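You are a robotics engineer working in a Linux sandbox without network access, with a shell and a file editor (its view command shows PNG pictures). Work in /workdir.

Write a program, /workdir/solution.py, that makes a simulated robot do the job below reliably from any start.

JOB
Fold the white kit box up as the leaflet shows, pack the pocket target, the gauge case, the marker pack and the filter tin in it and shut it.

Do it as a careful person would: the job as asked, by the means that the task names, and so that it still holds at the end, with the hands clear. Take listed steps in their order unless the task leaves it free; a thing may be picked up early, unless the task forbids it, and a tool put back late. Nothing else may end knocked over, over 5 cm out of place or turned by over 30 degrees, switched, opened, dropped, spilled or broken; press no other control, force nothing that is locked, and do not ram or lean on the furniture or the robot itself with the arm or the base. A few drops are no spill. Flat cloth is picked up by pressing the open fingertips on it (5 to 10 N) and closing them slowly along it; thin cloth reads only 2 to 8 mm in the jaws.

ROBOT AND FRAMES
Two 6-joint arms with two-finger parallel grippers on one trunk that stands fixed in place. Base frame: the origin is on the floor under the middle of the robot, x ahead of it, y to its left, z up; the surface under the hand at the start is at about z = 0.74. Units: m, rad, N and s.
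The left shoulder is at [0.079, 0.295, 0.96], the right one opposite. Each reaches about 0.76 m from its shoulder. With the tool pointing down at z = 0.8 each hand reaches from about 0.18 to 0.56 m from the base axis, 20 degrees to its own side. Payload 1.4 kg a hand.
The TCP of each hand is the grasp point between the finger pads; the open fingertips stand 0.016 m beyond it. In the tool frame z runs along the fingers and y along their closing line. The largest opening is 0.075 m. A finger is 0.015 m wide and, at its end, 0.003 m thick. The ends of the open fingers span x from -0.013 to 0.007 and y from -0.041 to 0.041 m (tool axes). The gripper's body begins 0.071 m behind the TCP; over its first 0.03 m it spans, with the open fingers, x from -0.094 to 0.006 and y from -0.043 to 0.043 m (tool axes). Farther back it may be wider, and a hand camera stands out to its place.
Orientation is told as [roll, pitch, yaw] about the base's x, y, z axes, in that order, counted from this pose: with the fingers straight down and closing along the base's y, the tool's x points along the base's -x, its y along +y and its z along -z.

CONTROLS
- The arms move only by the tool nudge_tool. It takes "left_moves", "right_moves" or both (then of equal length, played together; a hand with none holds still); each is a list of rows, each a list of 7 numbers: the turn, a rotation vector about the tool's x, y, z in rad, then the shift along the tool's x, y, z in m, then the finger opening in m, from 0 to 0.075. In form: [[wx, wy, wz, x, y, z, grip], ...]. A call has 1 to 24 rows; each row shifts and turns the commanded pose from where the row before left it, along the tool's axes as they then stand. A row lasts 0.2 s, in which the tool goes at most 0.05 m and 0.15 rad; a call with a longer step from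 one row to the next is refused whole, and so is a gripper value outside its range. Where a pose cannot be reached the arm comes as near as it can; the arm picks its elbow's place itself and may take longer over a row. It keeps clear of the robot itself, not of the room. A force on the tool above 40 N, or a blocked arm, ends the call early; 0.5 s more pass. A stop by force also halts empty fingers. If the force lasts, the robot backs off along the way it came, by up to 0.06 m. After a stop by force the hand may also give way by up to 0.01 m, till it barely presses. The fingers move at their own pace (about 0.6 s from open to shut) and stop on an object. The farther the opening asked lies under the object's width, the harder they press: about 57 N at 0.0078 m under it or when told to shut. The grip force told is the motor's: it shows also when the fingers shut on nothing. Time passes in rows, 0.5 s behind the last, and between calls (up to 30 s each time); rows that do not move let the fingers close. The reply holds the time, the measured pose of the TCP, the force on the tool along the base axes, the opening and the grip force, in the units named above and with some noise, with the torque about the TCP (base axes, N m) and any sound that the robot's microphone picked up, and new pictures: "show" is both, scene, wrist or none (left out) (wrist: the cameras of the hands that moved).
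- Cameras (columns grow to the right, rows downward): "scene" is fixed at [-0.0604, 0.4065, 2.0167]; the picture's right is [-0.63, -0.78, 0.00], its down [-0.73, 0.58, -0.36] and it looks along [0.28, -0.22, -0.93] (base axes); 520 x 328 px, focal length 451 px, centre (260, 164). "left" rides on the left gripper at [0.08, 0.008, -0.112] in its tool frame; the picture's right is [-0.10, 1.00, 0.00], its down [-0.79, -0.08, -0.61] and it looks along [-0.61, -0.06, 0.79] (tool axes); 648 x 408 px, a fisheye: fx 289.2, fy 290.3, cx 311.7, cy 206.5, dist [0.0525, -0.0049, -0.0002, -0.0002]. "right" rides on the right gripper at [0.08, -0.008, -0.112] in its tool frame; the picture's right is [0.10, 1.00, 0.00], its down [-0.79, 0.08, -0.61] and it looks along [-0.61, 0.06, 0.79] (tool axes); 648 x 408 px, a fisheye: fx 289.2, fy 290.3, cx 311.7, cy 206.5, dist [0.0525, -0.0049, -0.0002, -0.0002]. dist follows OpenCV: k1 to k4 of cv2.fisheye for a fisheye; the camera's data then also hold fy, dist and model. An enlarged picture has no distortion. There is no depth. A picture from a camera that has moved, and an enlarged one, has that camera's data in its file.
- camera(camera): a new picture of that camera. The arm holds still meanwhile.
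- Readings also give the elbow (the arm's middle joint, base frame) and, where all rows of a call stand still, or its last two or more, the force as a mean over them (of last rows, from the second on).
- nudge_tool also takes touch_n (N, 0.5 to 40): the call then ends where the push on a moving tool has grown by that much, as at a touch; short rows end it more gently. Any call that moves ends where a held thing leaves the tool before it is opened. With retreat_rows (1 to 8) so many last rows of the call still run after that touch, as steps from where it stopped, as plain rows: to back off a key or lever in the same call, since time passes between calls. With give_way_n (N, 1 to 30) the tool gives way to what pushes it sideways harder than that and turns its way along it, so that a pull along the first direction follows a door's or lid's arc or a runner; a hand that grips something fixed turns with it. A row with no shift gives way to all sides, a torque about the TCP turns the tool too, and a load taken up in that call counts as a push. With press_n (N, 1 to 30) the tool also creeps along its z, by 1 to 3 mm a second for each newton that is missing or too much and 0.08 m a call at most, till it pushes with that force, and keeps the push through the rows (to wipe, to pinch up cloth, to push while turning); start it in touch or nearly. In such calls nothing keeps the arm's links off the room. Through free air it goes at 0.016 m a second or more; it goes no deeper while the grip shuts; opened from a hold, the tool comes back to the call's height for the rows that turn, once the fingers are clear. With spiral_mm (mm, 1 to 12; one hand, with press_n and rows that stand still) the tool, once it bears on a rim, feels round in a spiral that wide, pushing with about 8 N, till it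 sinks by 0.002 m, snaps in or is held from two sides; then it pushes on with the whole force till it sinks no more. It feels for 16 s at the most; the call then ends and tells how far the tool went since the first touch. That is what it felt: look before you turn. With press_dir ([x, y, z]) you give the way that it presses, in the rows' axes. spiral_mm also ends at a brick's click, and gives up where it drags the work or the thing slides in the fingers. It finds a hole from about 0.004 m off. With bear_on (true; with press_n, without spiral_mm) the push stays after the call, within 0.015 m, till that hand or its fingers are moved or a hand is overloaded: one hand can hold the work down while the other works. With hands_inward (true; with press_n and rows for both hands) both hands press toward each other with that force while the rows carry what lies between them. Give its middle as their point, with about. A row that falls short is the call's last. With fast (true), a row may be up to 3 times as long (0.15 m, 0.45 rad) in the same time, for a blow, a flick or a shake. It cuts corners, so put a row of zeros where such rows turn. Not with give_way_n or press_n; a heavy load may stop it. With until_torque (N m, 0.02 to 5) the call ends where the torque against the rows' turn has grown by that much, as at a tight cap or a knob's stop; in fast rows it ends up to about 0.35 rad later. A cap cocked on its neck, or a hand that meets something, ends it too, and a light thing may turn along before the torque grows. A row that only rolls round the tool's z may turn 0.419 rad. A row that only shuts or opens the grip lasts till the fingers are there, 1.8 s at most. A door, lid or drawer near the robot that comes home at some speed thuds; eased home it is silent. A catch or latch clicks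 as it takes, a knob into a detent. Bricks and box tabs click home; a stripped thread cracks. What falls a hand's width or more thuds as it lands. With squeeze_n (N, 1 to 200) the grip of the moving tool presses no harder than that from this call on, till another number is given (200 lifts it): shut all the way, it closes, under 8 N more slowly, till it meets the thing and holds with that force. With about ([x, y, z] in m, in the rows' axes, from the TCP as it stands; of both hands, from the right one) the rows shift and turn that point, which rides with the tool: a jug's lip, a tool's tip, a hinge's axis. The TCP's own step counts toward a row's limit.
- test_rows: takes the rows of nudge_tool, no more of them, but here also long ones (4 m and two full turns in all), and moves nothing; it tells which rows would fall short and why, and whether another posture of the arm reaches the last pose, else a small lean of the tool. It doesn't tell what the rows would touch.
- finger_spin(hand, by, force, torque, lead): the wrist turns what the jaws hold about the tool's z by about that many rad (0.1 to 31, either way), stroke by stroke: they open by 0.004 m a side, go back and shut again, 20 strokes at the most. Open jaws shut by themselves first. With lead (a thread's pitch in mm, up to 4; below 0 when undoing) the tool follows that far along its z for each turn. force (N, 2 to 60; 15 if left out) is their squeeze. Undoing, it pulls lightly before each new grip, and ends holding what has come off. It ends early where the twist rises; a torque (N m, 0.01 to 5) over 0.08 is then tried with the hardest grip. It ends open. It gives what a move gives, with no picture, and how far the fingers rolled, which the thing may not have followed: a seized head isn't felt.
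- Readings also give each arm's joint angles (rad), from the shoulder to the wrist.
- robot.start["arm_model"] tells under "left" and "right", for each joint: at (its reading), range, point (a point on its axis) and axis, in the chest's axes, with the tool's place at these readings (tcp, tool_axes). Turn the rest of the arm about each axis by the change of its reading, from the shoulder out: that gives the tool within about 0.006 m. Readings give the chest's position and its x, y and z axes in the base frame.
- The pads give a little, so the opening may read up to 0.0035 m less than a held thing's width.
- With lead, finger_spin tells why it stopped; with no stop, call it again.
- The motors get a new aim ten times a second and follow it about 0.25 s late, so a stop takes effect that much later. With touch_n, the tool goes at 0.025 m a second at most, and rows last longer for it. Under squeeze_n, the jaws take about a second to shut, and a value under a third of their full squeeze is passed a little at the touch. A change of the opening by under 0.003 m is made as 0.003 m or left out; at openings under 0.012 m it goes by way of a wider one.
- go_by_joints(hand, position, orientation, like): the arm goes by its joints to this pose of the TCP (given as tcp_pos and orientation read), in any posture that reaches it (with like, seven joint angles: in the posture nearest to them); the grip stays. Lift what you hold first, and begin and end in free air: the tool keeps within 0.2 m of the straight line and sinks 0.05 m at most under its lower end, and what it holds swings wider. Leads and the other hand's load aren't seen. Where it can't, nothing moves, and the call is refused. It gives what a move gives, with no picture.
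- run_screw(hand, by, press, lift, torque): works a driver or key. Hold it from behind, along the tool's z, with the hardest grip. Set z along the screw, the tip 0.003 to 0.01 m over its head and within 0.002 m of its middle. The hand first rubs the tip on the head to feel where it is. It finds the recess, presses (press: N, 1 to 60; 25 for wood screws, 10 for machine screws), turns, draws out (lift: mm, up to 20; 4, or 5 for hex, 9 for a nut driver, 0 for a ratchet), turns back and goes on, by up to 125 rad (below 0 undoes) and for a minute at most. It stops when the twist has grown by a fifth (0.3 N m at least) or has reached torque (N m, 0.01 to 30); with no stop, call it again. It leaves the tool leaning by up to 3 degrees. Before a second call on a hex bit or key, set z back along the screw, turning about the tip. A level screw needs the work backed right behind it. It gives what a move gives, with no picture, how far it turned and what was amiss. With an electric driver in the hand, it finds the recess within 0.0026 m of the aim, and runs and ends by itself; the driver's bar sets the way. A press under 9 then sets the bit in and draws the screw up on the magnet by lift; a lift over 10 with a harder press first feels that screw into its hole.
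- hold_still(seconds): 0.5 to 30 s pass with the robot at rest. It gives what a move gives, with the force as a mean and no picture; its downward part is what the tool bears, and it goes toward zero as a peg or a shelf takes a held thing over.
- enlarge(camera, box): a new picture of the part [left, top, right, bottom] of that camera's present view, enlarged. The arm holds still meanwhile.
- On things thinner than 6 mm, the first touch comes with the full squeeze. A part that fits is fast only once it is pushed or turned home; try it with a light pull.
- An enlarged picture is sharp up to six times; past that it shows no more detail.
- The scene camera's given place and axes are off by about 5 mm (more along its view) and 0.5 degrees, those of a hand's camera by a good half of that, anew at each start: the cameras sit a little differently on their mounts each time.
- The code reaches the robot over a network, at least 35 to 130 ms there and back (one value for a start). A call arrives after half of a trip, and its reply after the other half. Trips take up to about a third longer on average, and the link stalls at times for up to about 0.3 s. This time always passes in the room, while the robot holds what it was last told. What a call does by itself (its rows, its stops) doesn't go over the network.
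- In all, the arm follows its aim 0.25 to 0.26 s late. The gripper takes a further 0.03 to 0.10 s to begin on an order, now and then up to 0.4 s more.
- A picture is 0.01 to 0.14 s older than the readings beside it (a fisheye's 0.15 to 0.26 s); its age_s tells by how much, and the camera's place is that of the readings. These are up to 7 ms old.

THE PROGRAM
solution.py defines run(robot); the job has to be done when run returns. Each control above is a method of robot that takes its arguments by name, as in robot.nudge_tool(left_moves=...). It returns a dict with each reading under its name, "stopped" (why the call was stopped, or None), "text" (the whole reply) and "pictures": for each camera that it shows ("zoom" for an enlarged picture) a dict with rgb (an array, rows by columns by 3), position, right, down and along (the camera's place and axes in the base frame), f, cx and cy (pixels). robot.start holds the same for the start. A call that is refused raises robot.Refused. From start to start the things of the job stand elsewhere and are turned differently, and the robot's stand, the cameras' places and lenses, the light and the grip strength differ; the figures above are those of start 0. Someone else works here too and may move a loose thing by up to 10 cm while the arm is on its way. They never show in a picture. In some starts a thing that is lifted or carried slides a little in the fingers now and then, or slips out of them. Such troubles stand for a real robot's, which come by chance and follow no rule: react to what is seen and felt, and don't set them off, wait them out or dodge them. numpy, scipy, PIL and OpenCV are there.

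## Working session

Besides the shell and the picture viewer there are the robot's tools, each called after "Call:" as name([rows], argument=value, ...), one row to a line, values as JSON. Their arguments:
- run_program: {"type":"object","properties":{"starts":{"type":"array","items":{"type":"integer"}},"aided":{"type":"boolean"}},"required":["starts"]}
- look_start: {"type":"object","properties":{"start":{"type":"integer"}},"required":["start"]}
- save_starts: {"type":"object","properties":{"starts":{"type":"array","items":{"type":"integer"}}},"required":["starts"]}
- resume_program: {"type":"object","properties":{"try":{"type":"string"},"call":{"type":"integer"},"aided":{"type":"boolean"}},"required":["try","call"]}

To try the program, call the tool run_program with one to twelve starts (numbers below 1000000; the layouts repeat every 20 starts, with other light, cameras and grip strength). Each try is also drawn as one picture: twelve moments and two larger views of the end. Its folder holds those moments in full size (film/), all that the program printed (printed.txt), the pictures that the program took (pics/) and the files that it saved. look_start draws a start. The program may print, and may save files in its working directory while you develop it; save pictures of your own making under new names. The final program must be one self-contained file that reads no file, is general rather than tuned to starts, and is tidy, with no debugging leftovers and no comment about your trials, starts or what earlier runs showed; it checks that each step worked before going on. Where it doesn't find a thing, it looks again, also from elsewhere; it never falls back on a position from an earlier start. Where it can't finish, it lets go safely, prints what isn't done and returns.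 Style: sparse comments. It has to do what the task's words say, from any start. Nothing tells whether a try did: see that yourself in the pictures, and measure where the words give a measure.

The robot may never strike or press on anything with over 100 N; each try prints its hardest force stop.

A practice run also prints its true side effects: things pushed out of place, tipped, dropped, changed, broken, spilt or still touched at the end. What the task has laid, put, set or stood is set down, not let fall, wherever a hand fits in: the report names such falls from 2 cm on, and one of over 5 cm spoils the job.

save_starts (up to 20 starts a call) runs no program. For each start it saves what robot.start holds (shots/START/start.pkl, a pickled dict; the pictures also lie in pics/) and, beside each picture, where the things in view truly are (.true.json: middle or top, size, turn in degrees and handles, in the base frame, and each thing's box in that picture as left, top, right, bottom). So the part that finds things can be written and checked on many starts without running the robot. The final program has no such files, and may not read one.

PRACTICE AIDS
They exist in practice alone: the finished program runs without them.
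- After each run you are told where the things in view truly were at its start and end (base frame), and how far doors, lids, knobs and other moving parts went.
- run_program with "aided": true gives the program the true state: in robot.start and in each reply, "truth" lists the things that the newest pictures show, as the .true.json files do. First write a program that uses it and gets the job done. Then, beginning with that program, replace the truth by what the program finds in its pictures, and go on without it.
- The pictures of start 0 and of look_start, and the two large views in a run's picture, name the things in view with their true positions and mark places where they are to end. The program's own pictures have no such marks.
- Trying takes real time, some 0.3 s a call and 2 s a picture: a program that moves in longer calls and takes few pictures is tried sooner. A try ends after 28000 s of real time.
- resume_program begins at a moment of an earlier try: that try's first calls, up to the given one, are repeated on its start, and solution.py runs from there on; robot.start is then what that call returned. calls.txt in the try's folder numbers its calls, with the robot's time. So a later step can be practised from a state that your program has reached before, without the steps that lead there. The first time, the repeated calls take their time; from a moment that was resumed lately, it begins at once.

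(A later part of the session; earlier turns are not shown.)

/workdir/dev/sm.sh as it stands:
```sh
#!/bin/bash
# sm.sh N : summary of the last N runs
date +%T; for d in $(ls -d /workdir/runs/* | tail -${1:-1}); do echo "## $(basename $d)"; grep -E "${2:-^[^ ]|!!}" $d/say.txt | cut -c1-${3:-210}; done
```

```bash
cd /workdir/dev; ./sm.sh 3
```

```text
05:34:12
## 090_start0
edge 155.0 boff [ 3.3 -0.3  0. ]
== saved survey at call 21 t=55
look 24 sides.bring_near [348 301 175]  
look 35 sides.side [347 300 175] sideL=5 
look 46 sides.side [343 300 175] sideL=8 
look 57 sides.side [338 300 176]  
look 68 sides.side [318 297 179]  
look 82 sides.side [324 342 -178] sideL=75 
look 93 sides.side [324 342 -178] sideL=90 fearL=-25 bearL=-25 
look 102 sides.place [348 351 180]  
  105 side.lever L[114 -9 1] e[-0 0 0] F[0 0 0] o64.7/0   !! left hand out of reach, approached as far as the arm can: row 3 (row 3: the arm would meet the robot's body; short by 0.01 m and 0.035 rad)
FAULT 105 sides left hand out of reach, approached as far as the arm can: row 3 (row 3: the arm would meet the robot's body; short by 0.01 m and 0.035 rad) ['side', 'lever', 'line', 'play']
look 111 sides.side [348 351 180]  
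  114 side.lever L[115 -10 1] e[-0 0 0] F[0 0 0] o64.7/0   !! left hand out of reach, approached as far as the arm can: row 3 (row 3: the arm would meet the robot's body; short by 0.01 m and 0.035 rad)
FAULT 114 sides left hand out of reach, approached as far as the arm can: row 3 (row 3: the arm would meet the robot's body; short by 0.01 m and 0.035 rad) ['side', 'lever', 'line', 'play']
look 120 sides.side [349 351 180]  
  123 side.lever L[114 -7 1] e[-0 0 0] F[0 0 0] o64.6/0   !! left hand out of reach, approached as far as the arm can: row 3 (row 3: the arm would meet the robot's body; short by 0.01 m and 0.035 rad)
FAULT 123 sides left hand out of reach, approached as far as the arm can: row 3 (row 3: the arm would meet the robot's body; short by 0.01 m and 0.035 rad) ['side', 'lever', 'line', 'play']
look 129 sides.side [349 351 180]  
  132 side.lever L[116 -7 1] e[-0 0 0] F[0 0 0] o64.6/0   !! left hand out of reach, approached as far as the arm can: row 3 (row 3: the arm would meet the robot's body; short by 0.011 m and 0.035 rad)
FAULT 132 sides left hand out of reach, approached as far as the arm can: row 3 (row 3: the arm would meet the robot's body; short by 0.011 m and 0.035 rad) ['side', 'lever', 'line', 'play']
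  134 recover.rise L[120 -8 2] e[-0 0 0] F[0 0 0] o74.5/0   !! left hand out of reach, approached as far as the arm can: row 1 (row 1: the arm would meet the robot's body; short by 0.011 m and 0.0 rad)
  136 recover.rise L[116 -10 13] e[-0 0 0] F[0 0 0] o74.6/0   !! stopped in row 3 (left hand): the arm was blocked (arm near the robot's body); the commanded pose is now the measured one
look 142 sides.side [349 351 180]  
  145 side.lever L[118 -9 1] e[-0 0 0] F[0 0 0] o64.5/0   !! left hand out of reach, approached as far as the arm can: row 3 (row 3: the arm would meet the robot's body; short by 0.01 m and 0.035 rad)
FAULT 145 sides left hand out of reach, approached as far as the arm can: row 3 (row 3: the arm would meet the robot's body; short by 0.01 m and 0.035 rad) ['side', 'lever', 'line', 'play']
look 151 sides.side [349 351 180]  
  154 side.lever L[117 -10 1] e[-0 0 0] F[0 0 0] o65.0/0   !! left hand out of reach, approached as far as the arm can: row 3 (row 3: the arm would meet the robot's body; short by 0.011 m and 0.035 rad)
FAULT 154 sides left hand out of reach, approached as far as the arm can: row 3 (row 3: the arm would meet the robot's body; short by 0.011 m and 0.035 rad) ['side', 'lever', 'line', 'play']
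  156 recover.rise L[119 -11 2] e[-0 0 0] F[0 0 0] o75.0/0 BOX[347 351 180]  !! stopped in row 1 (left hand): the arm was blocked (hand on the robot's body); the commanded pose is now the measured one
look 162 sides.side [350 351 180]  
  165 side.lever L[116 -9 1] e[-0 0 0] F[0 0 0] o65.0/0   !! left hand out of reach, approached as far as the arm can: row 3 (row 3: the arm would meet the robot's body; short by 0.008 m and 0.035 rad)
FAULT 165 sides left hand out of reach, approached as far as the arm can: row 3 (row 3: the arm would meet the robot's body; short by 0.008 m and 0.035 rad) ['side', 'lever', 'line', 'play']
look 171 sides.side [350 351 180]  
  174 side.lever L[115 -9 1] e[-0 0 0] F[0 0 0] o64.8/0   !! left hand out of reach, approached as far as the arm can: row 3 (row 3: the arm would meet the robot's body; short by 0.008 m and 0.035 rad)
FAULT 174 sides left hand out of reach, approached as far as the arm can: row 3 (row 3: the arm would meet the robot's body; short by 0.008 m and 0.035 rad) ['side', 'lever', 'line', 'play']
  176 recover.rise L[120 -9 1] e[-0 0 0] F[0 0 0] o74.5/0   !! left hand out of reach, approached as far as the arm can: row 1 (row 1: the arm would meet the robot's body; short by 0.013 m and 0.017 rad)
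look 182 sides.side [350 351 180]  
  185 side.lever L[116 -9 1] e[-0 0 0] F[0 0 0] o64.7/0   !! left hand out of reach, approached as far as the arm can: row 3 (row 3: the arm would meet the robot's body; short by 0.009 m and 0.035 rad)
FAULT 185 sides left hand out of reach, approached as far as the arm can: row 3 (row 3: the arm would meet the robot's body; short by 0.009 m and 0.035 rad) ['side', 'lever', 'line', 'play']
look 191 sides.side [350 351 180]  
  194 side.lever L[114 -8 1] e[-0 0 0] F[0 0 0] o64.6/0   !! left hand out of reach, approached as far as the arm can: row 3 (row 3: the arm would meet the robot's body; short by 0.009 m and 0.035 rad)
FAULT 194 sides left hand out of reach, approached as far as the arm can: row 3 (row 3: the arm would meet the robot's body; short by 0.009 m and 0.035 rad) ['side', 'lever', 'line', 'play']
look 200 sides.side [350 351 180]  
  203 side.lever L[116 -10 1] e[-0 0 0] F[0 0 0] o64.3/0   !! left hand out of reach, approached as far as the arm can: row 3 (row 3: the arm would meet the robot's body; short by 0.009 m and 0.035 rad)
FAULT 203 sides left hand out of reach, approached as far as the arm can: row 3 (row 3: the arm would meet the robot's body; short by 0.009 m and 0.035 rad) ['side', 'lever', 'line', 'play']
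  205 recover.rise L[121 -10 1] e[-0 0 0] F[0 0 0] o74.5/0   !! left hand out of reach, approached as far as the arm can: row 1 (row 1: the arm would meet the robot's body; short by 0.014 m and 0.017 rad)
  207 recover.rise L[118 -9 5] e[-0 0 0] F[0 0 0] o75.0/0   !! stopped in row 2 (left hand): the arm was blocked (arm near the robot's body); the commanded pose is now the measured one
look 213 sides.side [350 351 180]  
  216 side.lever L[115 -9 1] e[-0 0 0] F[0 0 0] o65.0/0   !! left hand out of reach, approached as far as the arm can: row 3 (row 3: the arm would meet the robot's body; short by 0.009 m and 0.035 rad)
FAULT 216 sides left hand out of reach, approached as far as the arm can: row 3 (row 3: the arm would meet the robot's body; short by 0.009 m and 0.035 rad) ['side', 'lever', 'line', 'play']
END FAILED 218 Unfinished('a side does not stand') ['sides', 'repeat']
FAULT 218  a side does not stand ['sides', 'repeat']
## 090_start13
edge 195.0 boff [-0.5  5.8  0. ]
== saved survey at call 22 t=56
look 25 sides.bring_near [401 179 176]  
look 36 sides.side [401 178 176] sideL=7 
look 47 sides.side [391 177 176]  
look 58 sides.side [380 176 177] sideL=13 
look 72 sides.side [357 317 -178] sideL=78 
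look 84 sides.side [357 317 -178] sideL=93 fearL=-38 bearL=-38 
look 93 sides.place [379 321 180] sideL=89 
look 104 sides.side [380 321 180] sideR=8 
look 115 sides.side [385 320 179] sideR=24 
look 128 sides.side [414 317 178] sideR=76 
look 137 sides.side [414 317 178] sideR=80 
look 147 sides.side [414 317 178]  
look 157 sides.side [414 317 178]  
look 167 sides.side [414 317 178]  
look 177 sides.side [414 317 178]  
look 187 sides.side [414 317 178]  
look 197 sides.side [414 317 178]  
look 207 sides.side [414 317 178]  
END FAILED 214 Unfinished('a side does not stand') ['sides', 'repeat']
FAULT 214  a side does not stand ['sides', 'repeat']
## 090_start5
END FAILED 17 Unfinished('the flat box is not seen well enough') ['survey', 'calibrate']
FAULT 17  the flat box is not seen well enough ['survey', 'calibrate']
```

```bash
cd /workdir/src; wc -l *.py; cat a_geom.py b_see.py
```

```text
  225 a_geom.py
  143 b_see.py
  309 c_arm.py
  257 d_fold.py
  412 e_job.py
 1346 total
"""Fold the white kit box, pack the four goods in it and shut it.

The hand cameras fit a hinged model of the card to its edges. Every step looks
first, acts on what it saw, and is done again until a new look shows it done.
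Box coordinates are in mm from the middle of the base: X to its right side,
Y to the lid, Z up from the table. Angles are in degrees unless they are joints.
"""
import re

import cv2
import numpy as np
from scipy.ndimage import distance_transform_edt, map_coordinates
from scipy.optimize import least_squares
from scipy.spatial.transform import Rotation

MM = 0.001
TABLE = 0.74
HALF = 1.5 * MM  # half the card's thickness
UP = np.array([0.0, 0.0, 1.0])
DOWN = np.diag([-1.0, 1.0, -1.0])  # the tool's axes at orientation zero


class Fault(Exception):
    """A move was refused, stopped or fell short."""


class Unfinished(Exception):
    """A step cannot be completed."""


# ---------------------------------------------------------------- geometry

def sin(deg):
    return np.sin(np.radians(deg))


def cos(deg):
    return np.cos(np.radians(deg))


def wrap(deg):
    return (deg + 180) % 360 - 180


def norm(v):
    return float(np.linalg.norm(v))


def unit(v):
    return np.asarray(v, float) / norm(v)


def skew(a):
    return np.array([[0, -a[2], a[1]], [a[2], 0, -a[0]], [-a[1], a[0], 0]])


def matrix(rotvec):
    return Rotation.from_rotvec(np.asarray(rotvec, float)).as_matrix()


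def rotvec(R):
    return Rotation.from_matrix(R).as_rotvec()


def about(axis, deg):
    K = skew(axis)
    return np.eye(3) + sin(deg) * K + (1 - cos(deg)) * K @ K


def tool(along, camera_side):
    """Tool axes with the fingers along one direction and the camera toward another."""
    z = unit(along)
    x = unit(camera_side - z * (z @ camera_side))
    return np.array([x, np.cross(z, x), z]).T


def inside(polygon, xy):
    a, b = polygon, np.roll(polygon, -1, 0)
    x, y = xy[:, :1], xy[:, 1:2]
    rise = np.where(b[:, 1] == a[:, 1], 1, b[:, 1] - a[:, 1])
    crossing = a[:, 0] + (y - a[:, 1]) * (b[:, 0] - a[:, 0]) / rise
    return (((a[:, 1] > y) != (b[:, 1] > y)) & (x < crossing)).sum(1) % 2 == 1


# ---------------------------------------------------------------- the card

def blank_panels():
    """name: (parent, a point of its crease, the crease's axis, its outline on the flat blank)"""
    def both(*half):
        return list(half) + [(-x, y) for x, y in half[::-1]]

    panels = {
        'base': (None, None, None, both((91.5, -86.5), (91.5, 86.5))),
        'front': ('base', (0, -86.5), (-1, 0), both((92.5, -134.7), (92.5, -94), (91.2, -86.5))),
        'top': ('front', (0, -134.7), (-1, 0), both((88.7, -141.5), (88.7, -134.7))),
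        'inner': ('top', (0, -141.5), (-1, 0), both(
            (32, -187.1), (34.5, -190.1), (65.5, -190.1), (68, -187.1), (85.7, -187.1), (88.7, -141.5))),
        'back': ('base', (0, 86.5), (1, 0), both((91.1, 86.5), (91.1, 134.7))),
        'lid': ('back', (0, 134.7), (1, 0), both((87.3, 134.7), (87.3, 297.5))),
        'flap': ('lid', (0, 297.7), (1, 0), both((81.6, 297.5), (70.3, 335.8))),
    }
    side = [(91.5, -83.2), (139, -83.2), (139, 83.2), (91.5, 83.2)]
    front_ear = [(94, -142.9), (127.2, -142.9), (137.1, -122.8), (137.1, -83.2), (94, -83.2)]
    back_ear = [(93.8, 83.2), (137.1, 83.2), (137.1, 118.3), (127, 138.4), (93.8, 138.4)]
    wing = [(87.3, 140), (95, 141.8), (105.4, 149.6), (116.7, 164.8), (126.4, 183.8), (126.4, 274), (87.3, 290)]
    for end, s in (('R', 1), ('L', -1)):
        def mirror(outline):
            return [(s * x, y) for x, y in outline][::s]
        panels['side' + end] = ('base', (s * 91.5, 0), (0, -s), mirror(side))
        panels['fear' + end] = ('side' + end, (0, -83.2), (-1, 0), mirror(front_ear))
        panels['bear' + end] = ('side' + end, (0, 83.2), (1, 0), mirror(back_ear))
        panels['wing' + end] = ('lid', (s * 87, 0), (0, -s), mirror(wing))
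    return panels


PANELS = blank_panels()
NAMES = list(PANELS)
OUTLINES = {name: np.array(panel[3]) * MM for name, panel in PANELS.items()}
SLOTS = [np.array([(a, -77.5), (b, -77.5), (b, -81.5), (a, -81.5)]) * MM for a, b in ((32, 68), (-68, -32))]


def hangs_on(panel, crease):
    return panel is not None and (panel == crease or hangs_on(PANELS[panel][0], crease))


def edge_samples(step=4 * MM):
    """Rows (panel, x, y, tangent x, tangent y) along the cut edges of the flat blank."""
    rows = []
    for k, name in enumerate(NAMES):
        for outline in [OUTLINES[name]] + (SLOTS if name == 'base' else []):
            for a, b in zip(outline, np.roll(outline, -1, 0)):
                n, t = round(norm(b - a) / step), unit(b - a)
                for f in (np.arange(n) + 0.5) / max(n, 1):
                    p = a + f * (b - a)
                    beyond = (p + 0.3 * MM * np.array([t[1], -t[0]]))[None]
                    if not any(inside(OUTLINES[other], beyond)[0] for other in NAMES if other != name):
                        rows.append((k, *p, *t))
    return np.array(rows)


EDGES = edge_samples()
OWNER = EDGES[:, 0].astype(int)
MOVED_BY = {crease: np.array([hangs_on(name, crease) for name in NAMES]) for crease in NAMES}


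class Crease:
    """A point of a crease, its axis, and how far from it a panel's edge lies."""

    def __init__(self, point, axis, up, width):
        self.point, self.axis, self.up, self.width = point, axis, up, width
        self.out = np.cross(up, axis)

    def way(self, deg):
        return self.out * cos(deg) + self.up * sin(deg)

    def edge(self, deg):
        return self.point + self.width * self.way(deg) - HALF * self.way(deg + 90)


class Box:
    """Where the card lies on the table, and how far each crease is folded."""

    def __init__(self, pose, angles=()):
        self.pose = np.array(pose, float)
        self.angles = {**dict.fromkeys(NAMES[1:], 0.0), **dict(angles)}
        self.R = about(UP, self.pose[2])
        self.frames = {'base': (self.R, self.at(0, 0, 1.5))}
        for name in NAMES[1:]:
            parent, point, axis, _ = PANELS[name]
            R, t = self.frames[parent]
            Q, o = about([*axis, 0], self.angles[name]), np.r_[point, 0] * MM
            self.frames[name] = (R @ Q, t + R @ (o - Q @ o))

    def __getitem__(self, name):
        """A crease's angle; 'roll' is the wall top and the inner wall together."""
        return self.angles['top'] + self.angles['inner'] if name == 'roll' else self.angles[name]

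    def bent(self, **angles):
        return Box(self.pose, {**self.angles, **angles})

    def moved(self, pose):
        return Box(pose, self.angles)

    def at(self, X, Y, Z=0.0):
        return np.r_[self.pose[:2], TABLE] + self.way(X, Y, Z) * MM

    def way(self, X, Y, Z=0.0):
        return self.R @ np.array([X, Y, Z], float)

    def local(self, p):
        return (p - self.at(0, 0)) @ self.R / MM

    def on(self, name, X, Y, Z=0.0):
        """Where a point of the flat blank has gone with its panel, and that panel's axes."""
        R, t = self.frames[name]
        return t + R @ np.array([X, Y, Z]) * MM, R

    def crease(self, name, edge):
        parent, point, axis, _ = ('front', (0, -139), (-1, 0), None) if name == 'roll' else PANELS[name]
        point, axis, edge = np.r_[point, 0.0], np.r_[axis, 0.0], np.r_[edge, 0.0]
        foot = point + axis * ((edge - point) @ axis)
        p, R = self.on(parent, *foot)
        return Crease(p, R @ axis, R @ UP, norm(edge - foot) * MM)

    def rim(self, face=np.zeros(len(NAMES))):
        """Points of the cut edges, with their tangents, outward directions and panel normals."""
        R, t = (np.array(v)[OWNER] for v in zip(*self.frames.values()))
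        points = t + np.einsum('nij,nj->ni', R, np.c_[EDGES[:, 1:3], face[OWNER] * HALF])
        tangents = np.einsum('nij,nj->ni', R[:, :, :2], EDGES[:, 3:5])
        return points, tangents, np.cross(tangents, R[:, :, 2]), R[:, :, 2]

    def cuts(self, eye, points, owner=None, reach=np.inf):
        """Whether the card crosses the rays through these points, within `reach` times their length."""
        hit = np.zeros(len(points), bool)
        for k, (name, (R, t)) in enumerate(self.frames.items()):
            e, Q = (eye - t) @ R, (points - t) @ R
            drop = e[2] - Q[:, 2]
            s = (e[2] - np.sign(e[2]) * HALF) / np.where(np.abs(drop) < 1e-9, 1e-9, drop)
            xy = e[:2] + s[:, None] * (Q[:, :2] - e[:2])
            outline = OUTLINES[name]
            near = (s > 0) & (s < reach) & ~hit & (xy > outline.min(0)).all(1) & (xy < outline.max(0)).all(1)
            if owner is not None:
                near &= owner != k
            hit[near] = inside(outline, xy[near])
        return hit
# ---------------------------------------------------------------- seeing

CELL = 0.005
GROUND = np.stack(np.meshgrid(np.arange(0.1, 0.85, CELL), np.arange(-0.55, 0.8, CELL), [TABLE], indexing='ij'), -1)[:, :, 0]


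def camera_pose(picture):
    axes = np.array([picture['right'], picture['down'], picture['along']]).T
    return np.array(picture['position'], float), Rotation.from_matrix(axes).as_matrix()


def widen(mask, n):
    return cv2.dilate(mask.astype('u1'), np.ones((n, n))) > 0


def narrow(mask, n):
    return ~widen(~mask, n)


class View:
    """A picture and its camera's pose, sorted into mat, card and the dark hand."""

    def __init__(self, picture, eye, axes):
        self.lens, self.eye, self.axes = {k: v for k, v in picture.items() if k != 'rgb'}, eye, axes
        self.rgb = cv2.GaussianBlur(picture['rgb'].astype('f4'), (0, 0), 0.8) + 2
        red, green, blue = self.rgb.transpose(2, 0, 1)
        self.red, self.white = red, np.percentile(red, 95)
        tint, cool = np.log(green / red), np.log(blue / green)
        teal = (tint > 0.18) & (green > 0.25 * self.white)
        # Colours count from the mat's, which takes the camera's cast out.
        self.tint = tint - (np.median(tint[teal]) if teal.any() else 0.33)
        self.cool = cool - (np.median(cool[teal]) if teal.any() else -0.06)
        self.mat = (np.abs(self.tint) < 0.17) & (np.abs(self.cool) < 0.15) & (green > 0.2 * self.white)
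        self.card = (np.abs(self.tint + 0.4) < 0.17) & (np.abs(self.cool + 0.08) < 0.2) & (red > 0.55 * self.white)
        self.dark = widen(narrow((green < 0.36 * self.white) & ~self.mat, 11), 15)

    def pixels(self, points):
        x, y, z = np.moveaxis((points - self.eye) @ self.axes, -1, 0)
        lens = self.lens
        if lens.get('model') != 'fisheye':
            z = np.maximum(z, 1e-3)
            return np.stack([lens['cx'] - 0.5 + lens['f'] * x / z, lens['cy'] - 0.5 + lens['f'] * y / z], -1)
        r = np.hypot(x, y) + 1e-12
        t = np.minimum(np.arctan2(r, z), 1.7)
        scale = t * np.polyval([*lens['dist'][::-1], 1], t * t) / r
        return np.stack([lens['cx'] + lens['f'] * x * scale, lens['cy'] + lens['fy'] * y * scale], -1)

    def within(self, uv):
        height, width = self.red.shape
        return (uv > 3).all(-1) & (uv < [width - 4, height - 4]).all(-1)

    @staticmethod
    def sample(image, uv):
        if image.dtype == bool:
            return map_coordinates(image.view('u1'), [uv[..., 1], uv[..., 0]], order=0) > 0
        return map_coordinates(image, [uv[..., 1], uv[..., 0]], order=1, mode='nearest')

    def shows(self, mask, points):
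        uv = self.pixels(points)
        return self.sample(mask, uv) & self.within(uv)

    def edges(self, box):
        """The card's edges that should show: points, panels, pixels, outward normals and their gradients."""
        face = np.array([np.sign((self.eye - t) @ R[:, 2]) for R, t in box.frames.values()])
        points, tangents, outward, normals = box.rim(face)
        sight = self.eye - points
        sight /= np.linalg.norm(sight, axis=1)[:, None]
        uv = self.pixels(points)
        k = np.flatnonzero(self.within(uv) & (np.abs((sight * normals).sum(1)) > 0.15))
        k = k[~box.cuts(self.eye, points[k], OWNER[k], 0.995)]
        # Against more card, an edge shows only by its dark cut face.
        k = k[((sight * outward).sum(1)[k] > 0.15) | ~box.cuts(self.eye, (points + outward * MM)[k], OWNER[k])]
        slope = np.stack([self.pixels(points[k] + d * 1e-5) - uv[k] for d in np.eye(3)], -1) / 1e-5
        across = np.einsum('nij,nj->ni', slope, tangents[k])[:, ::-1] * [1, -1]
        across /= np.linalg.norm(across, axis=1)[:, None] + 1e-12
        across *= np.sign((np.einsum('nij,nj->ni', slope, outward[k]) * across).sum(1))[:, None]
        return points[k], OWNER[k], uv[k], across, np.einsum('ni,nij->nj', across, slope)

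    def steps(self, uv, across, span):
        """How far along each normal the brightness drops most, and whether it does so clearly."""
        s = np.arange(-span - 2, span + 2.01, 0.5)
        line = uv[:, None] + s[None, :, None] * across[:, None]
        bright, hidden = self.sample(self.red, line), self.sample(self.dark, line)
        drop, s = (bright[:, :-4] - bright[:, 4:]) * ~hidden[:, 2:-2], s[2:-2]
        i, j = np.arange(len(uv)), np.argmax(drop * np.exp(-0.5 * (s / span) ** 2), 1).clip(1, len(s) - 2)
        a, b, c = drop[i, j - 1], drop[i, j], drop[i, j + 1]
        offset = s[j] + 0.25 * np.clip((a - c) / np.minimum(a - 2 * b + c, -1e-6), -1, 1) + 0.37
        return offset, (b > 0.1 * self.white) & (a > 0) & (c > 0), ~hidden[:, hidden.shape[1] // 2]


class Fit:
    """The card's pose, the named creases and the cameras' poses, drawn onto the edges in the views."""

    def __init__(self, views, box, spans, shift, creases, wobble):
        spread = np.r_[shift, shift, shift / 0.1, np.radians(list(creases.values())), np.tile(np.repeat(wobble, 3), len(views))]
        prior, x, first = np.diag(spread ** -2.0), np.zeros(len(spread)), 3 + len(creases)
        for span in spans:
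            J, offset, clear, seen, owner = self.measure(views, box, creases, span)
            dx, scale = np.zeros(len(x)), max(span / 5, 0.6)
            for _ in range(5):
                w = clear / (1 + ((offset - J @ dx) / scale) ** 2) ** (1 if span > 5 else 2) / scale ** 2 / 3
                A = J.T @ (J * w[:, None]) + prior
                dx = np.linalg.solve(A, J.T @ (w * offset) - prior @ x)
            x += dx
            box = Box(box.pose + [*dx[:2], np.degrees(dx[2])],
                      {**box.angles, **{n: box[n] + np.degrees(d) for n, d in zip(creases, dx[3:])}})
            for view, d in zip(views, dx[first:].reshape(-1, 6)):
                view.eye, view.axes = view.eye + d[:3], matrix(d[3:]) @ view.axes
        self.box, self.covariance = box, np.linalg.inv(A)
        self.spread = dict(zip(creases, np.degrees(np.sqrt(np.diag(self.covariance)[3:]))))
        self.hit, self.seen, self.owner = clear & (np.abs(offset - J @ dx) < 1.2), seen, owner

    @staticmethod
    def measure(views, box, creases, span):
        parts = []
        for i, view in enumerate(views):
            points, owner, uv, across, g = view.edges(box)
            J = np.zeros((len(points), 3 + len(creases) + 6 * len(views)))
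            J[:, :2], J[:, 2] = g[:, :2], np.cross(points - box.at(0, 0), g)[:, 2]
            for j, name in enumerate(creases, 3):
                c = box.crease(name, (0, 0))
                J[:, j] = np.cross(points - c.point, g) @ c.axis * MOVED_BY[name][owner]
            j = 3 + len(creases) + 6 * i
            J[:, j:j + 6] = -np.c_[g, np.cross(points - view.eye, g)]
            parts.append((J, *view.steps(uv, across, span), owner))
        return [np.concatenate(part) for part in zip(*parts)]


def find_blank(view):
    """The flat blank whose outline best matches the white patch on the mat, and its score."""
    image = view.shows(view.card, GROUND).astype('f4') - view.shows(view.mat, GROUND)
    n, best = 72, (-np.inf, None)
    cells = np.stack(np.meshgrid(*[np.arange(-n, n + 1) * CELL] * 2, indexing='ij'), -1)
    shape = np.any([inside(outline, cells.reshape(-1, 2)) for outline in OUTLINES.values()], 0).reshape(cells.shape[:2])
    ring = widen(shape, 11) & ~shape
    template = (shape / shape.sum() - ring / ring.sum()).astype('f4')
    for yaw in range(0, 360, 4):
        turned = cv2.warpAffine(template, cv2.getRotationMatrix2D((n, n), yaw, 1), template.shape)
        score = cv2.filter2D(image, -1, turned, borderType=cv2.BORDER_CONSTANT)
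        i = np.unravel_index(score.argmax(), score.shape)
        if score[i] > best[0]:
            best = score[i], Box([*GROUND[i][:2], yaw])
    return best
```

```bash
cd /workdir/src; cat c_arm.py
```

```text
# ---------------------------------------------------------------- the arms

JOINTS = [0, 1, 3, 4, 5, 6]
TIP = np.array([0, 0, 0.0143])
OPEN = 0.075
STAND_FRONT = 0.184
STIFFNESS = np.array([80.0, 80, 80, 10, 10, 10])
LINK_MASS = np.array([1.4, 1.0, 0.45, 0.4, 0.65])
USUAL_LOAD = np.array([7.5, 4.5, 0.6, 0])
NO_PUSH = np.zeros(6)
# Spread of an arm's errors: joint zeros, sag, backlash, camera shift and turn, stand tilt and shift.
ERROR_SPREAD = np.r_[[0.05] * 6, 0.004, 0.006, 0.012, 0.02, 0.003, [0.003] * 3, [0.006] * 3,
                     0.012, 0.012, 0.015, 0.015, 0.008]


def wrench(force, torque=(0, 0, 0)):
    return np.r_[force, torque]


def read_pose(reply, hand):
    R = Rotation.from_euler('xyz', reply[hand + '_orientation']).as_matrix() @ DOWN
    return np.array(reply[hand + '_tcp_pos'], float), R


class Chain:
    """An arm's nominal kinematics."""

    def __init__(self, start, hand):
        model = start['arm_model'][hand]
        C, origin = np.array(start['chest axes'], float).T, np.array(start['chest position'], float)
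        self.zero = np.array(model['at'])[JOINTS]
        self.low, self.high = np.array(model['range'])[JOINTS].T
        self.points = np.array(model['point'])[JOINTS] @ C.T + origin
        self.axes = np.array([unit(a) for a in np.array(model['axis'])[JOINTS] @ C.T])
        self.p = C @ np.array(model['tcp']) + origin
        self.R = Rotation.from_matrix(C @ np.array(model['tool_axes']).T).as_matrix()
        self.generators = [(skew(a), skew(a) @ skew(a)) for a in self.axes]

    def forward(self, q):
        """The TCP's pose, and a point and the direction of each joint's axis."""
        R, t, points, axes = np.eye(3), np.zeros(3), [], []
        for point, axis, (K, KK), d in zip(self.points, self.axes, self.generators, q - self.zero):
            points.append(R @ point + t)
            axes.append(R @ axis)
            Q = np.eye(3) + np.sin(d) * K + (1 - np.cos(d)) * KK
            t, R = t + R @ (point - Q @ point), R @ Q
        return R @ self.p + t, R @ self.R, np.array(points), np.array(axes)

    def inverse(self, p, R, q, beyond=0.0):
        for _ in range(40):
            at, axes_now, points, axes = self.forward(q)
            miss = np.r_[p - at, 0.2 * rotvec(R @ axes_now.T)]
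            if miss @ miss < 1e-9:
                break
            J = np.vstack([np.cross(axes, at - points).T, 0.2 * axes.T])
            d = J.T @ np.linalg.solve(J @ J.T + 1e-4 * np.eye(6), miss)
            q = np.clip(q + d * min(1, 0.4 / np.abs(d).max()), self.low - beyond, self.high + beyond)
        return q, norm(miss)


class Arm:
    """One soft arm: its readings, its command, and a model of where its fingertips truly are."""

    def __init__(self, start, name):
        self.name, self.chain = name, Chain(start, name)
        self.base = self.chain.points[0]
        self.errors = np.zeros(len(ERROR_SPREAD))
        self.q, self.backlash = np.array(start[name + '_joint angles'])[JOINTS], 0.0
        self.read(start)
        self.rebase()
        self.command, self.grip, self.adrift = read_pose(start, name), self.opening, False
        (p, R), (eye, axes) = self.command, camera_pose(start['pictures'][name])
        self.mount = R.T @ (eye - p), R.T @ axes

    def read(self, reply):
        if self.name + '_tcp_pos' in reply:
            guess = np.array(reply[self.name + '_joint angles'])[JOINTS]
            q = self.chain.inverse(*read_pose(reply, self.name), guess)[0]
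            self.backlash = float(np.clip(self.backlash + (q[0] - self.q[0]) / 0.01, -1, 1))
            self.q, self.opening = q, reply[self.name + '_opening']
            self.squeeze = reply[self.name + '_grasp_force']

    def rebase(self):
        self.goal, self.asked, self.lead, self.push = self.q, self.q, np.zeros(6), NO_PUSH

    def load(self, q):
        """Gravity's torque on the second to fifth joint."""
        p, R, points, axes = self.chain.forward(q)
        centres = np.vstack([(points[1:5] + points[2:6]) / 2, p + R @ [-0.044, 0, -0.1]])
        moments = np.cumsum((centres * LINK_MASS[:, None])[::-1], 0)[::-1]
        moments -= np.cumsum(LINK_MASS[::-1])[::-1, None] * points[1:]
        return -9.81 * (axes[1:5, 0] * moments[:4, 1] - axes[1:5, 1] * moments[:4, 0])

    def state(self, q=None):
        return (self.q, self.load(self.q), self.backlash) if q is None else (q, self.load(q), 0.0)

    def joint_errors(self, state, errors):
        _, load, backlash = state
        return errors[:6] + np.r_[errors[10] * backlash, errors[6:10] * (load - USUAL_LOAD), 0]

    def true_pose(self, state, errors):
        p, R = self.chain.forward(state[0] + self.joint_errors(state, errors))[:2]
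        K = skew([errors[17], errors[18], 0])
        Q = np.eye(3) + K + K @ K / 2
        return self.base + Q @ (p - self.base) + errors[19:22], Q @ R

    def camera(self, state, errors):
        p, R = self.true_pose(state, errors)
        return p + R @ (self.mount[0] + errors[11:14]), R @ matrix(errors[14:17]) @ self.mount[1]

    def tip(self):
        """Where the middle of the fingertips is."""
        p, R = self.true_pose(self.state(), self.errors)
        return p + R @ TIP, R

    def aim(self):
        """Where it was last sent."""
        p, R = self.true_pose(self.state(self.goal), self.errors)
        return p + R @ TIP, R

    def solve(self, tip, R, q):
        """Joint readings near q at which the fingertips truly have this pose, and how far that falls short."""
        Q = matrix([-self.errors[17], -self.errors[18], 0])
        p = self.base + Q @ (tip - R @ TIP - self.base - self.errors[19:22])
        offset = self.joint_errors(self.state(q), self.errors)
        true, miss = self.chain.inverse(p, Q @ R, q + offset, beyond=0.3)
        q = true - self.joint_errors(self.state(true - offset), self.errors)
        over = np.maximum(0, np.maximum(self.chain.low + 0.03 - q, q - self.chain.high + 0.03)).sum()
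        return q, miss + 0.2 * (over + max(0, 0.42 - q[2]))

    def posture(self, tip, R):
        bearing = np.radians(self.bearing(tip))
        roll = np.radians(wrap(np.degrees(np.arctan2(-R[1, 0] - R[0, 1], R[1, 1] - R[0, 0]) - bearing)))
        roll = np.clip(roll if self.name == 'left' else -roll, -2, 2)
        return self.solve(tip, R, np.array([bearing * self.chain.axes[0, 2], 0.6, 1.7, 0.7, 1.57, roll]))

    def bearing(self, p):
        return np.degrees(np.arctan2(p[1] - self.base[1], p[0] - self.base[0]))

    def reaches(self, pose):
        p, R = pose[:2]
        body = p - R[:, 2] * 0.1
        clear = body[0] - 0.043 * abs(R[0, 1]) > STAND_FRONT or body[2] > 0.95
        return clear and self.posture(p, R)[1] < 0.0005

    def most(self, pose, low, high):
        """The largest value up to `high` at which pose(value) is in reach."""
        return next((v for v in np.arange(high, low, -3.0) if self.reaches(pose(v))), low)

    def facing(self, p, lean=0.0, spin=0.0, sway=0.0):
        """Tool axes at p, leaning back toward this arm's own stand."""
        return (about(UP, self.bearing(p)) @ about([0, 1, 0], -lean) @ about([1, 0, 0], sway)
                @ about(UP, spin) @ DOWN)

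    def upright(self, p, lean=0.0, spin=0.0):
        """The steepest such tool that reaches p with room to spare."""
        spare = p + 0.03 * (unit((p - self.base) * [1, 1, 0]) + UP)
        for lean in np.arange(lean, 56, 5.0):
            if self.reaches((spare, self.facing(p, lean, spin))):
                return self.facing(p, lean, spin)
        raise Fault(f'the {self.name} hand cannot reach {np.round(p, 3)}')

    def plan(self, waypoints, step=0.02, turn=0.1, grip=None, rest=0):
        """Rows (joints, grip, push) along straight lines through waypoints (tip, axes[, grip[, push]])."""
        (p0, R0), g0, F0 = self.aim(), self.grip if grip is None else grip, self.push
        q, rows = self.goal, []
        for p, R, *more in waypoints:
            g, F = more[0] if more else g0, np.r_[more[1], NO_PUSH][:6] if len(more) > 1 else NO_PUSH
            w = rotvec(R @ R0.T)
            n = int(max(norm(p - p0) / step, norm(w) / turn, norm((F - F0)[:3]) / 5) - 1e-6) + 1
            for f in np.arange(1, n + 1) / n:
                q, miss = self.solve(p0 + f * (p - p0), matrix(f * w) @ R0, q)
                if miss > 0.002:
                    raise Fault(f'the {self.name} hand cannot reach {np.round(p, 3)}')
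                rows.append((q, g0 + f * (g - g0), F0 + f * (F - F0)))
            p0, R0, g0, F0 = p, R, g, F
        return rows + rows[-1:] * rest

    def friction(self, q):
        """How far each joint trails its command."""
        load = np.abs(self.load(q))
        return np.array([0.0039, 0.0031 + 0.00138 * load[0], 0.0031 + 0.00125 * load[1], 0.0105, 0.009, 0.0075])

    def orders(self, rows):
        """What to ask of the joints so that they keep to the rows despite their friction and give."""
        orders, before, lead = [], self.goal, self.lead
        for q, grip, push in rows:
            lead, before = np.clip(lead + (q - before) / 0.0007, -1, 1), q
            p, R, points, axes = self.chain.forward(q)
            give = (np.cross(axes, p + R @ TIP - points) @ push[:3] + axes @ push[3:]) / STIFFNESS
            give *= min(1, 0.1 / max(norm(give @ np.cross(axes, p - points)), 1e-9))
            asked = np.clip(q + lead * self.friction(q) + give, self.chain.low + 0.005, self.chain.high - 0.005)
            orders.append((asked, q, lead, push, grip))
        return orders

    def moves(self, orders):
        """The rows of nudge_tool for these orders, and the commanded pose that they end in."""
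        (p0, R0), moves = self.command, []
        for asked, *_, grip in orders:
            p, R = self.chain.forward(asked)[:2]
            w, d = rotvec(R0.T @ R), R0.T @ (p - p0)
            k = min(1, 0.148 / max(norm(w), 1e-9), 0.049 / max(norm(d), 1e-9))
            p0, R0 = p0 + R0 @ d * k, R0 @ matrix(w * k)
            moves.append([float(v) for v in (*w * k, *d * k, np.clip(grip, 0, OPEN))])
        return moves, (p0, R0)


def calibrate(arm, shots, pose, fixed):
    """Fit an arm's errors, and unless fixed the blank's pose, to camera poses seen on the flat blank."""
    def misses(x):
        at = pose if fixed else x[-3:]
        R, origin = about(UP, at[2]), np.r_[at[:2], TABLE]
        out = [x[:-3], (x[-3:] - pose) * fixed]
        for state, eye, axes, weight in shots:
            p, Q = arm.camera(state, x[:-3] * ERROR_SPREAD)
            out.append(weight @ np.r_[R.T @ (p - origin) - eye, rotvec(R.T @ Q @ axes.T)])
        return np.concatenate(out)

    scale = np.r_[np.ones(len(ERROR_SPREAD)), 0.02, 0.02, 3]
    x = least_squares(misses, np.r_[arm.errors / ERROR_SPREAD, pose], x_scale=scale,
                      loss='soft_l1', f_scale=2, max_nfev=15).x
    arm.errors = x[:-3] * ERROR_SPREAD
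    return x[-3:]


class Motion:
    """Moves the fingertips along planned lines."""

    def __init__(self, robot):
        self.robot, self.reply, self.heard = robot, robot.start, ''
        self.left, self.right = self.arms = Arm(robot.start, 'left'), Arm(robot.start, 'right')

    def call(self, control, **arguments):
        try:
            self.reply = getattr(self.robot, control)(**arguments)
        except self.robot.Refused as refusal:
            raise Fault(str(refusal))
        self.heard += str(self.reply.get('heard') or '')
        for arm in self.arms:
            arm.read(self.reply)
        return self.reply

    def play(self, plans, loose=False, show=None, **options):
        """Run planned rows; with loose, go on where the fingers lose their hold."""
        n, i = max(map(len, plans.values())), 0
        orders = {arm: arm.orders(rows + rows[-1:] * (n - len(rows))) for arm, rows in plans.items()}
        while i < n:
            for arm in self.arms:
                if arm not in orders and arm.adrift and arm.push.any():  # a stop drops the other hand's push
                    orders[arm] = [(arm.asked, arm.goal, arm.lead, arm.push, arm.grip)] * n
            sent = {arm: arm.moves(orders[arm][i:i + 24]) for arm in orders}
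            pictures = {'show': show} if show and i + 24 >= n else {}
            reply = self.call('nudge_tool', **{arm.name + '_moves': sent[arm][0] for arm in sent},
                              **options, **pictures)
            trouble = reply['stopped'] or next((t for t in reply['text'].split('\n') if 'out of reach' in t), None)
            for arm in sent:
                arm.command = sent[arm][1]
                arm.asked, arm.goal, arm.lead, arm.push, arm.grip = orders[arm][i:i + 24][-1]
            for arm in self.arms:
                if reply['stopped'] or trouble and arm in plans:
                    arm.command, arm.adrift = read_pose(reply, arm.name), True
                if trouble and arm in plans:
                    arm.rebase()
            if not trouble:
                i += 24
            elif loose and 'left the tool' in trouble:
                row = re.search(r'row (\d+)', trouble)
                i += max(1, int(row[1]) - 1) if row else 24
            else:
                raise Fault(trouble)

    def line(self, arm, waypoints, step=0.02, turn=0.1, grip=None, rest=0, **options):
        self.play({arm: arm.plan(waypoints, step, turn, grip, rest)}, **options)

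    def swing(self, arm, tip, R, grip=None, rest=0, **options):
        """Go by the joints through free air."""
        if arm.adrift:
            p, Q = arm.command
            self.call('go_by_joints', hand=arm.name, position=p.tolist(),
                      orientation=Rotation.from_matrix(Q @ DOWN).as_euler('xyz').tolist())
            arm.adrift = False
        q0, (q1, miss) = arm.goal, arm.posture(tip, R)
        if miss > 0.002:
            raise Fault(f'the {arm.name} hand cannot reach {np.round(tip, 3)}')
        path = [arm.chain.forward(q0 + f * (q1 - q0)) for f in np.linspace(0, 1, 9)]
        n = 1 + int(8 * max(max(norm(a[0] - b[0]) / 0.04, norm(rotvec(a[1] @ b[1].T)) / 0.135)
                            for a, b in zip(path, path[1:])))
        rows = [(q0 + f * (q1 - q0), arm.grip if grip is None else grip, NO_PUSH) for f in np.arange(1, n + 1) / n]
        self.play({arm: rows + rows[-1:] * rest}, **options)

    def set_grip(self, arm, grip, rest=2, **options):
        self.line(arm, [(*arm.aim(), grip, arm.push)], grip=grip, rest=rest, **options)

    def rise(self, arm, height=0.11):
        """Ease off and draw back along the fingers."""
        p, R = arm.tip()[0], arm.aim()[1]
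        if arm.push.any():
            self.line(arm, [(p, R, arm.grip, UP * min(0, arm.push[2]) / 2)], loose=True)
        back = -R[:, 2] / max(0.5, -R[2, 2]) * max(0, TABLE + height - p[2])
        self.line(arm, [(p + UP * 0.012, R), (p + back + UP * 0.012, R)], step=0.03, loose=True)

    def press(self, arm, p, R, force):
        """Stand the shut fingertips on a point and keep pressing."""
        self.swing(arm, p + UP * 0.09, R, grip=0)
        p = p + UP * 0.006 * norm(R[:2, 2])
        self.line(arm, [(p + UP * 0.004, R), (p, R, 0, -UP * 3), (p, R, 0, -UP * force)], step=0.015)

    def wait(self, seconds):
        self.call('hold_still', seconds=seconds)
```

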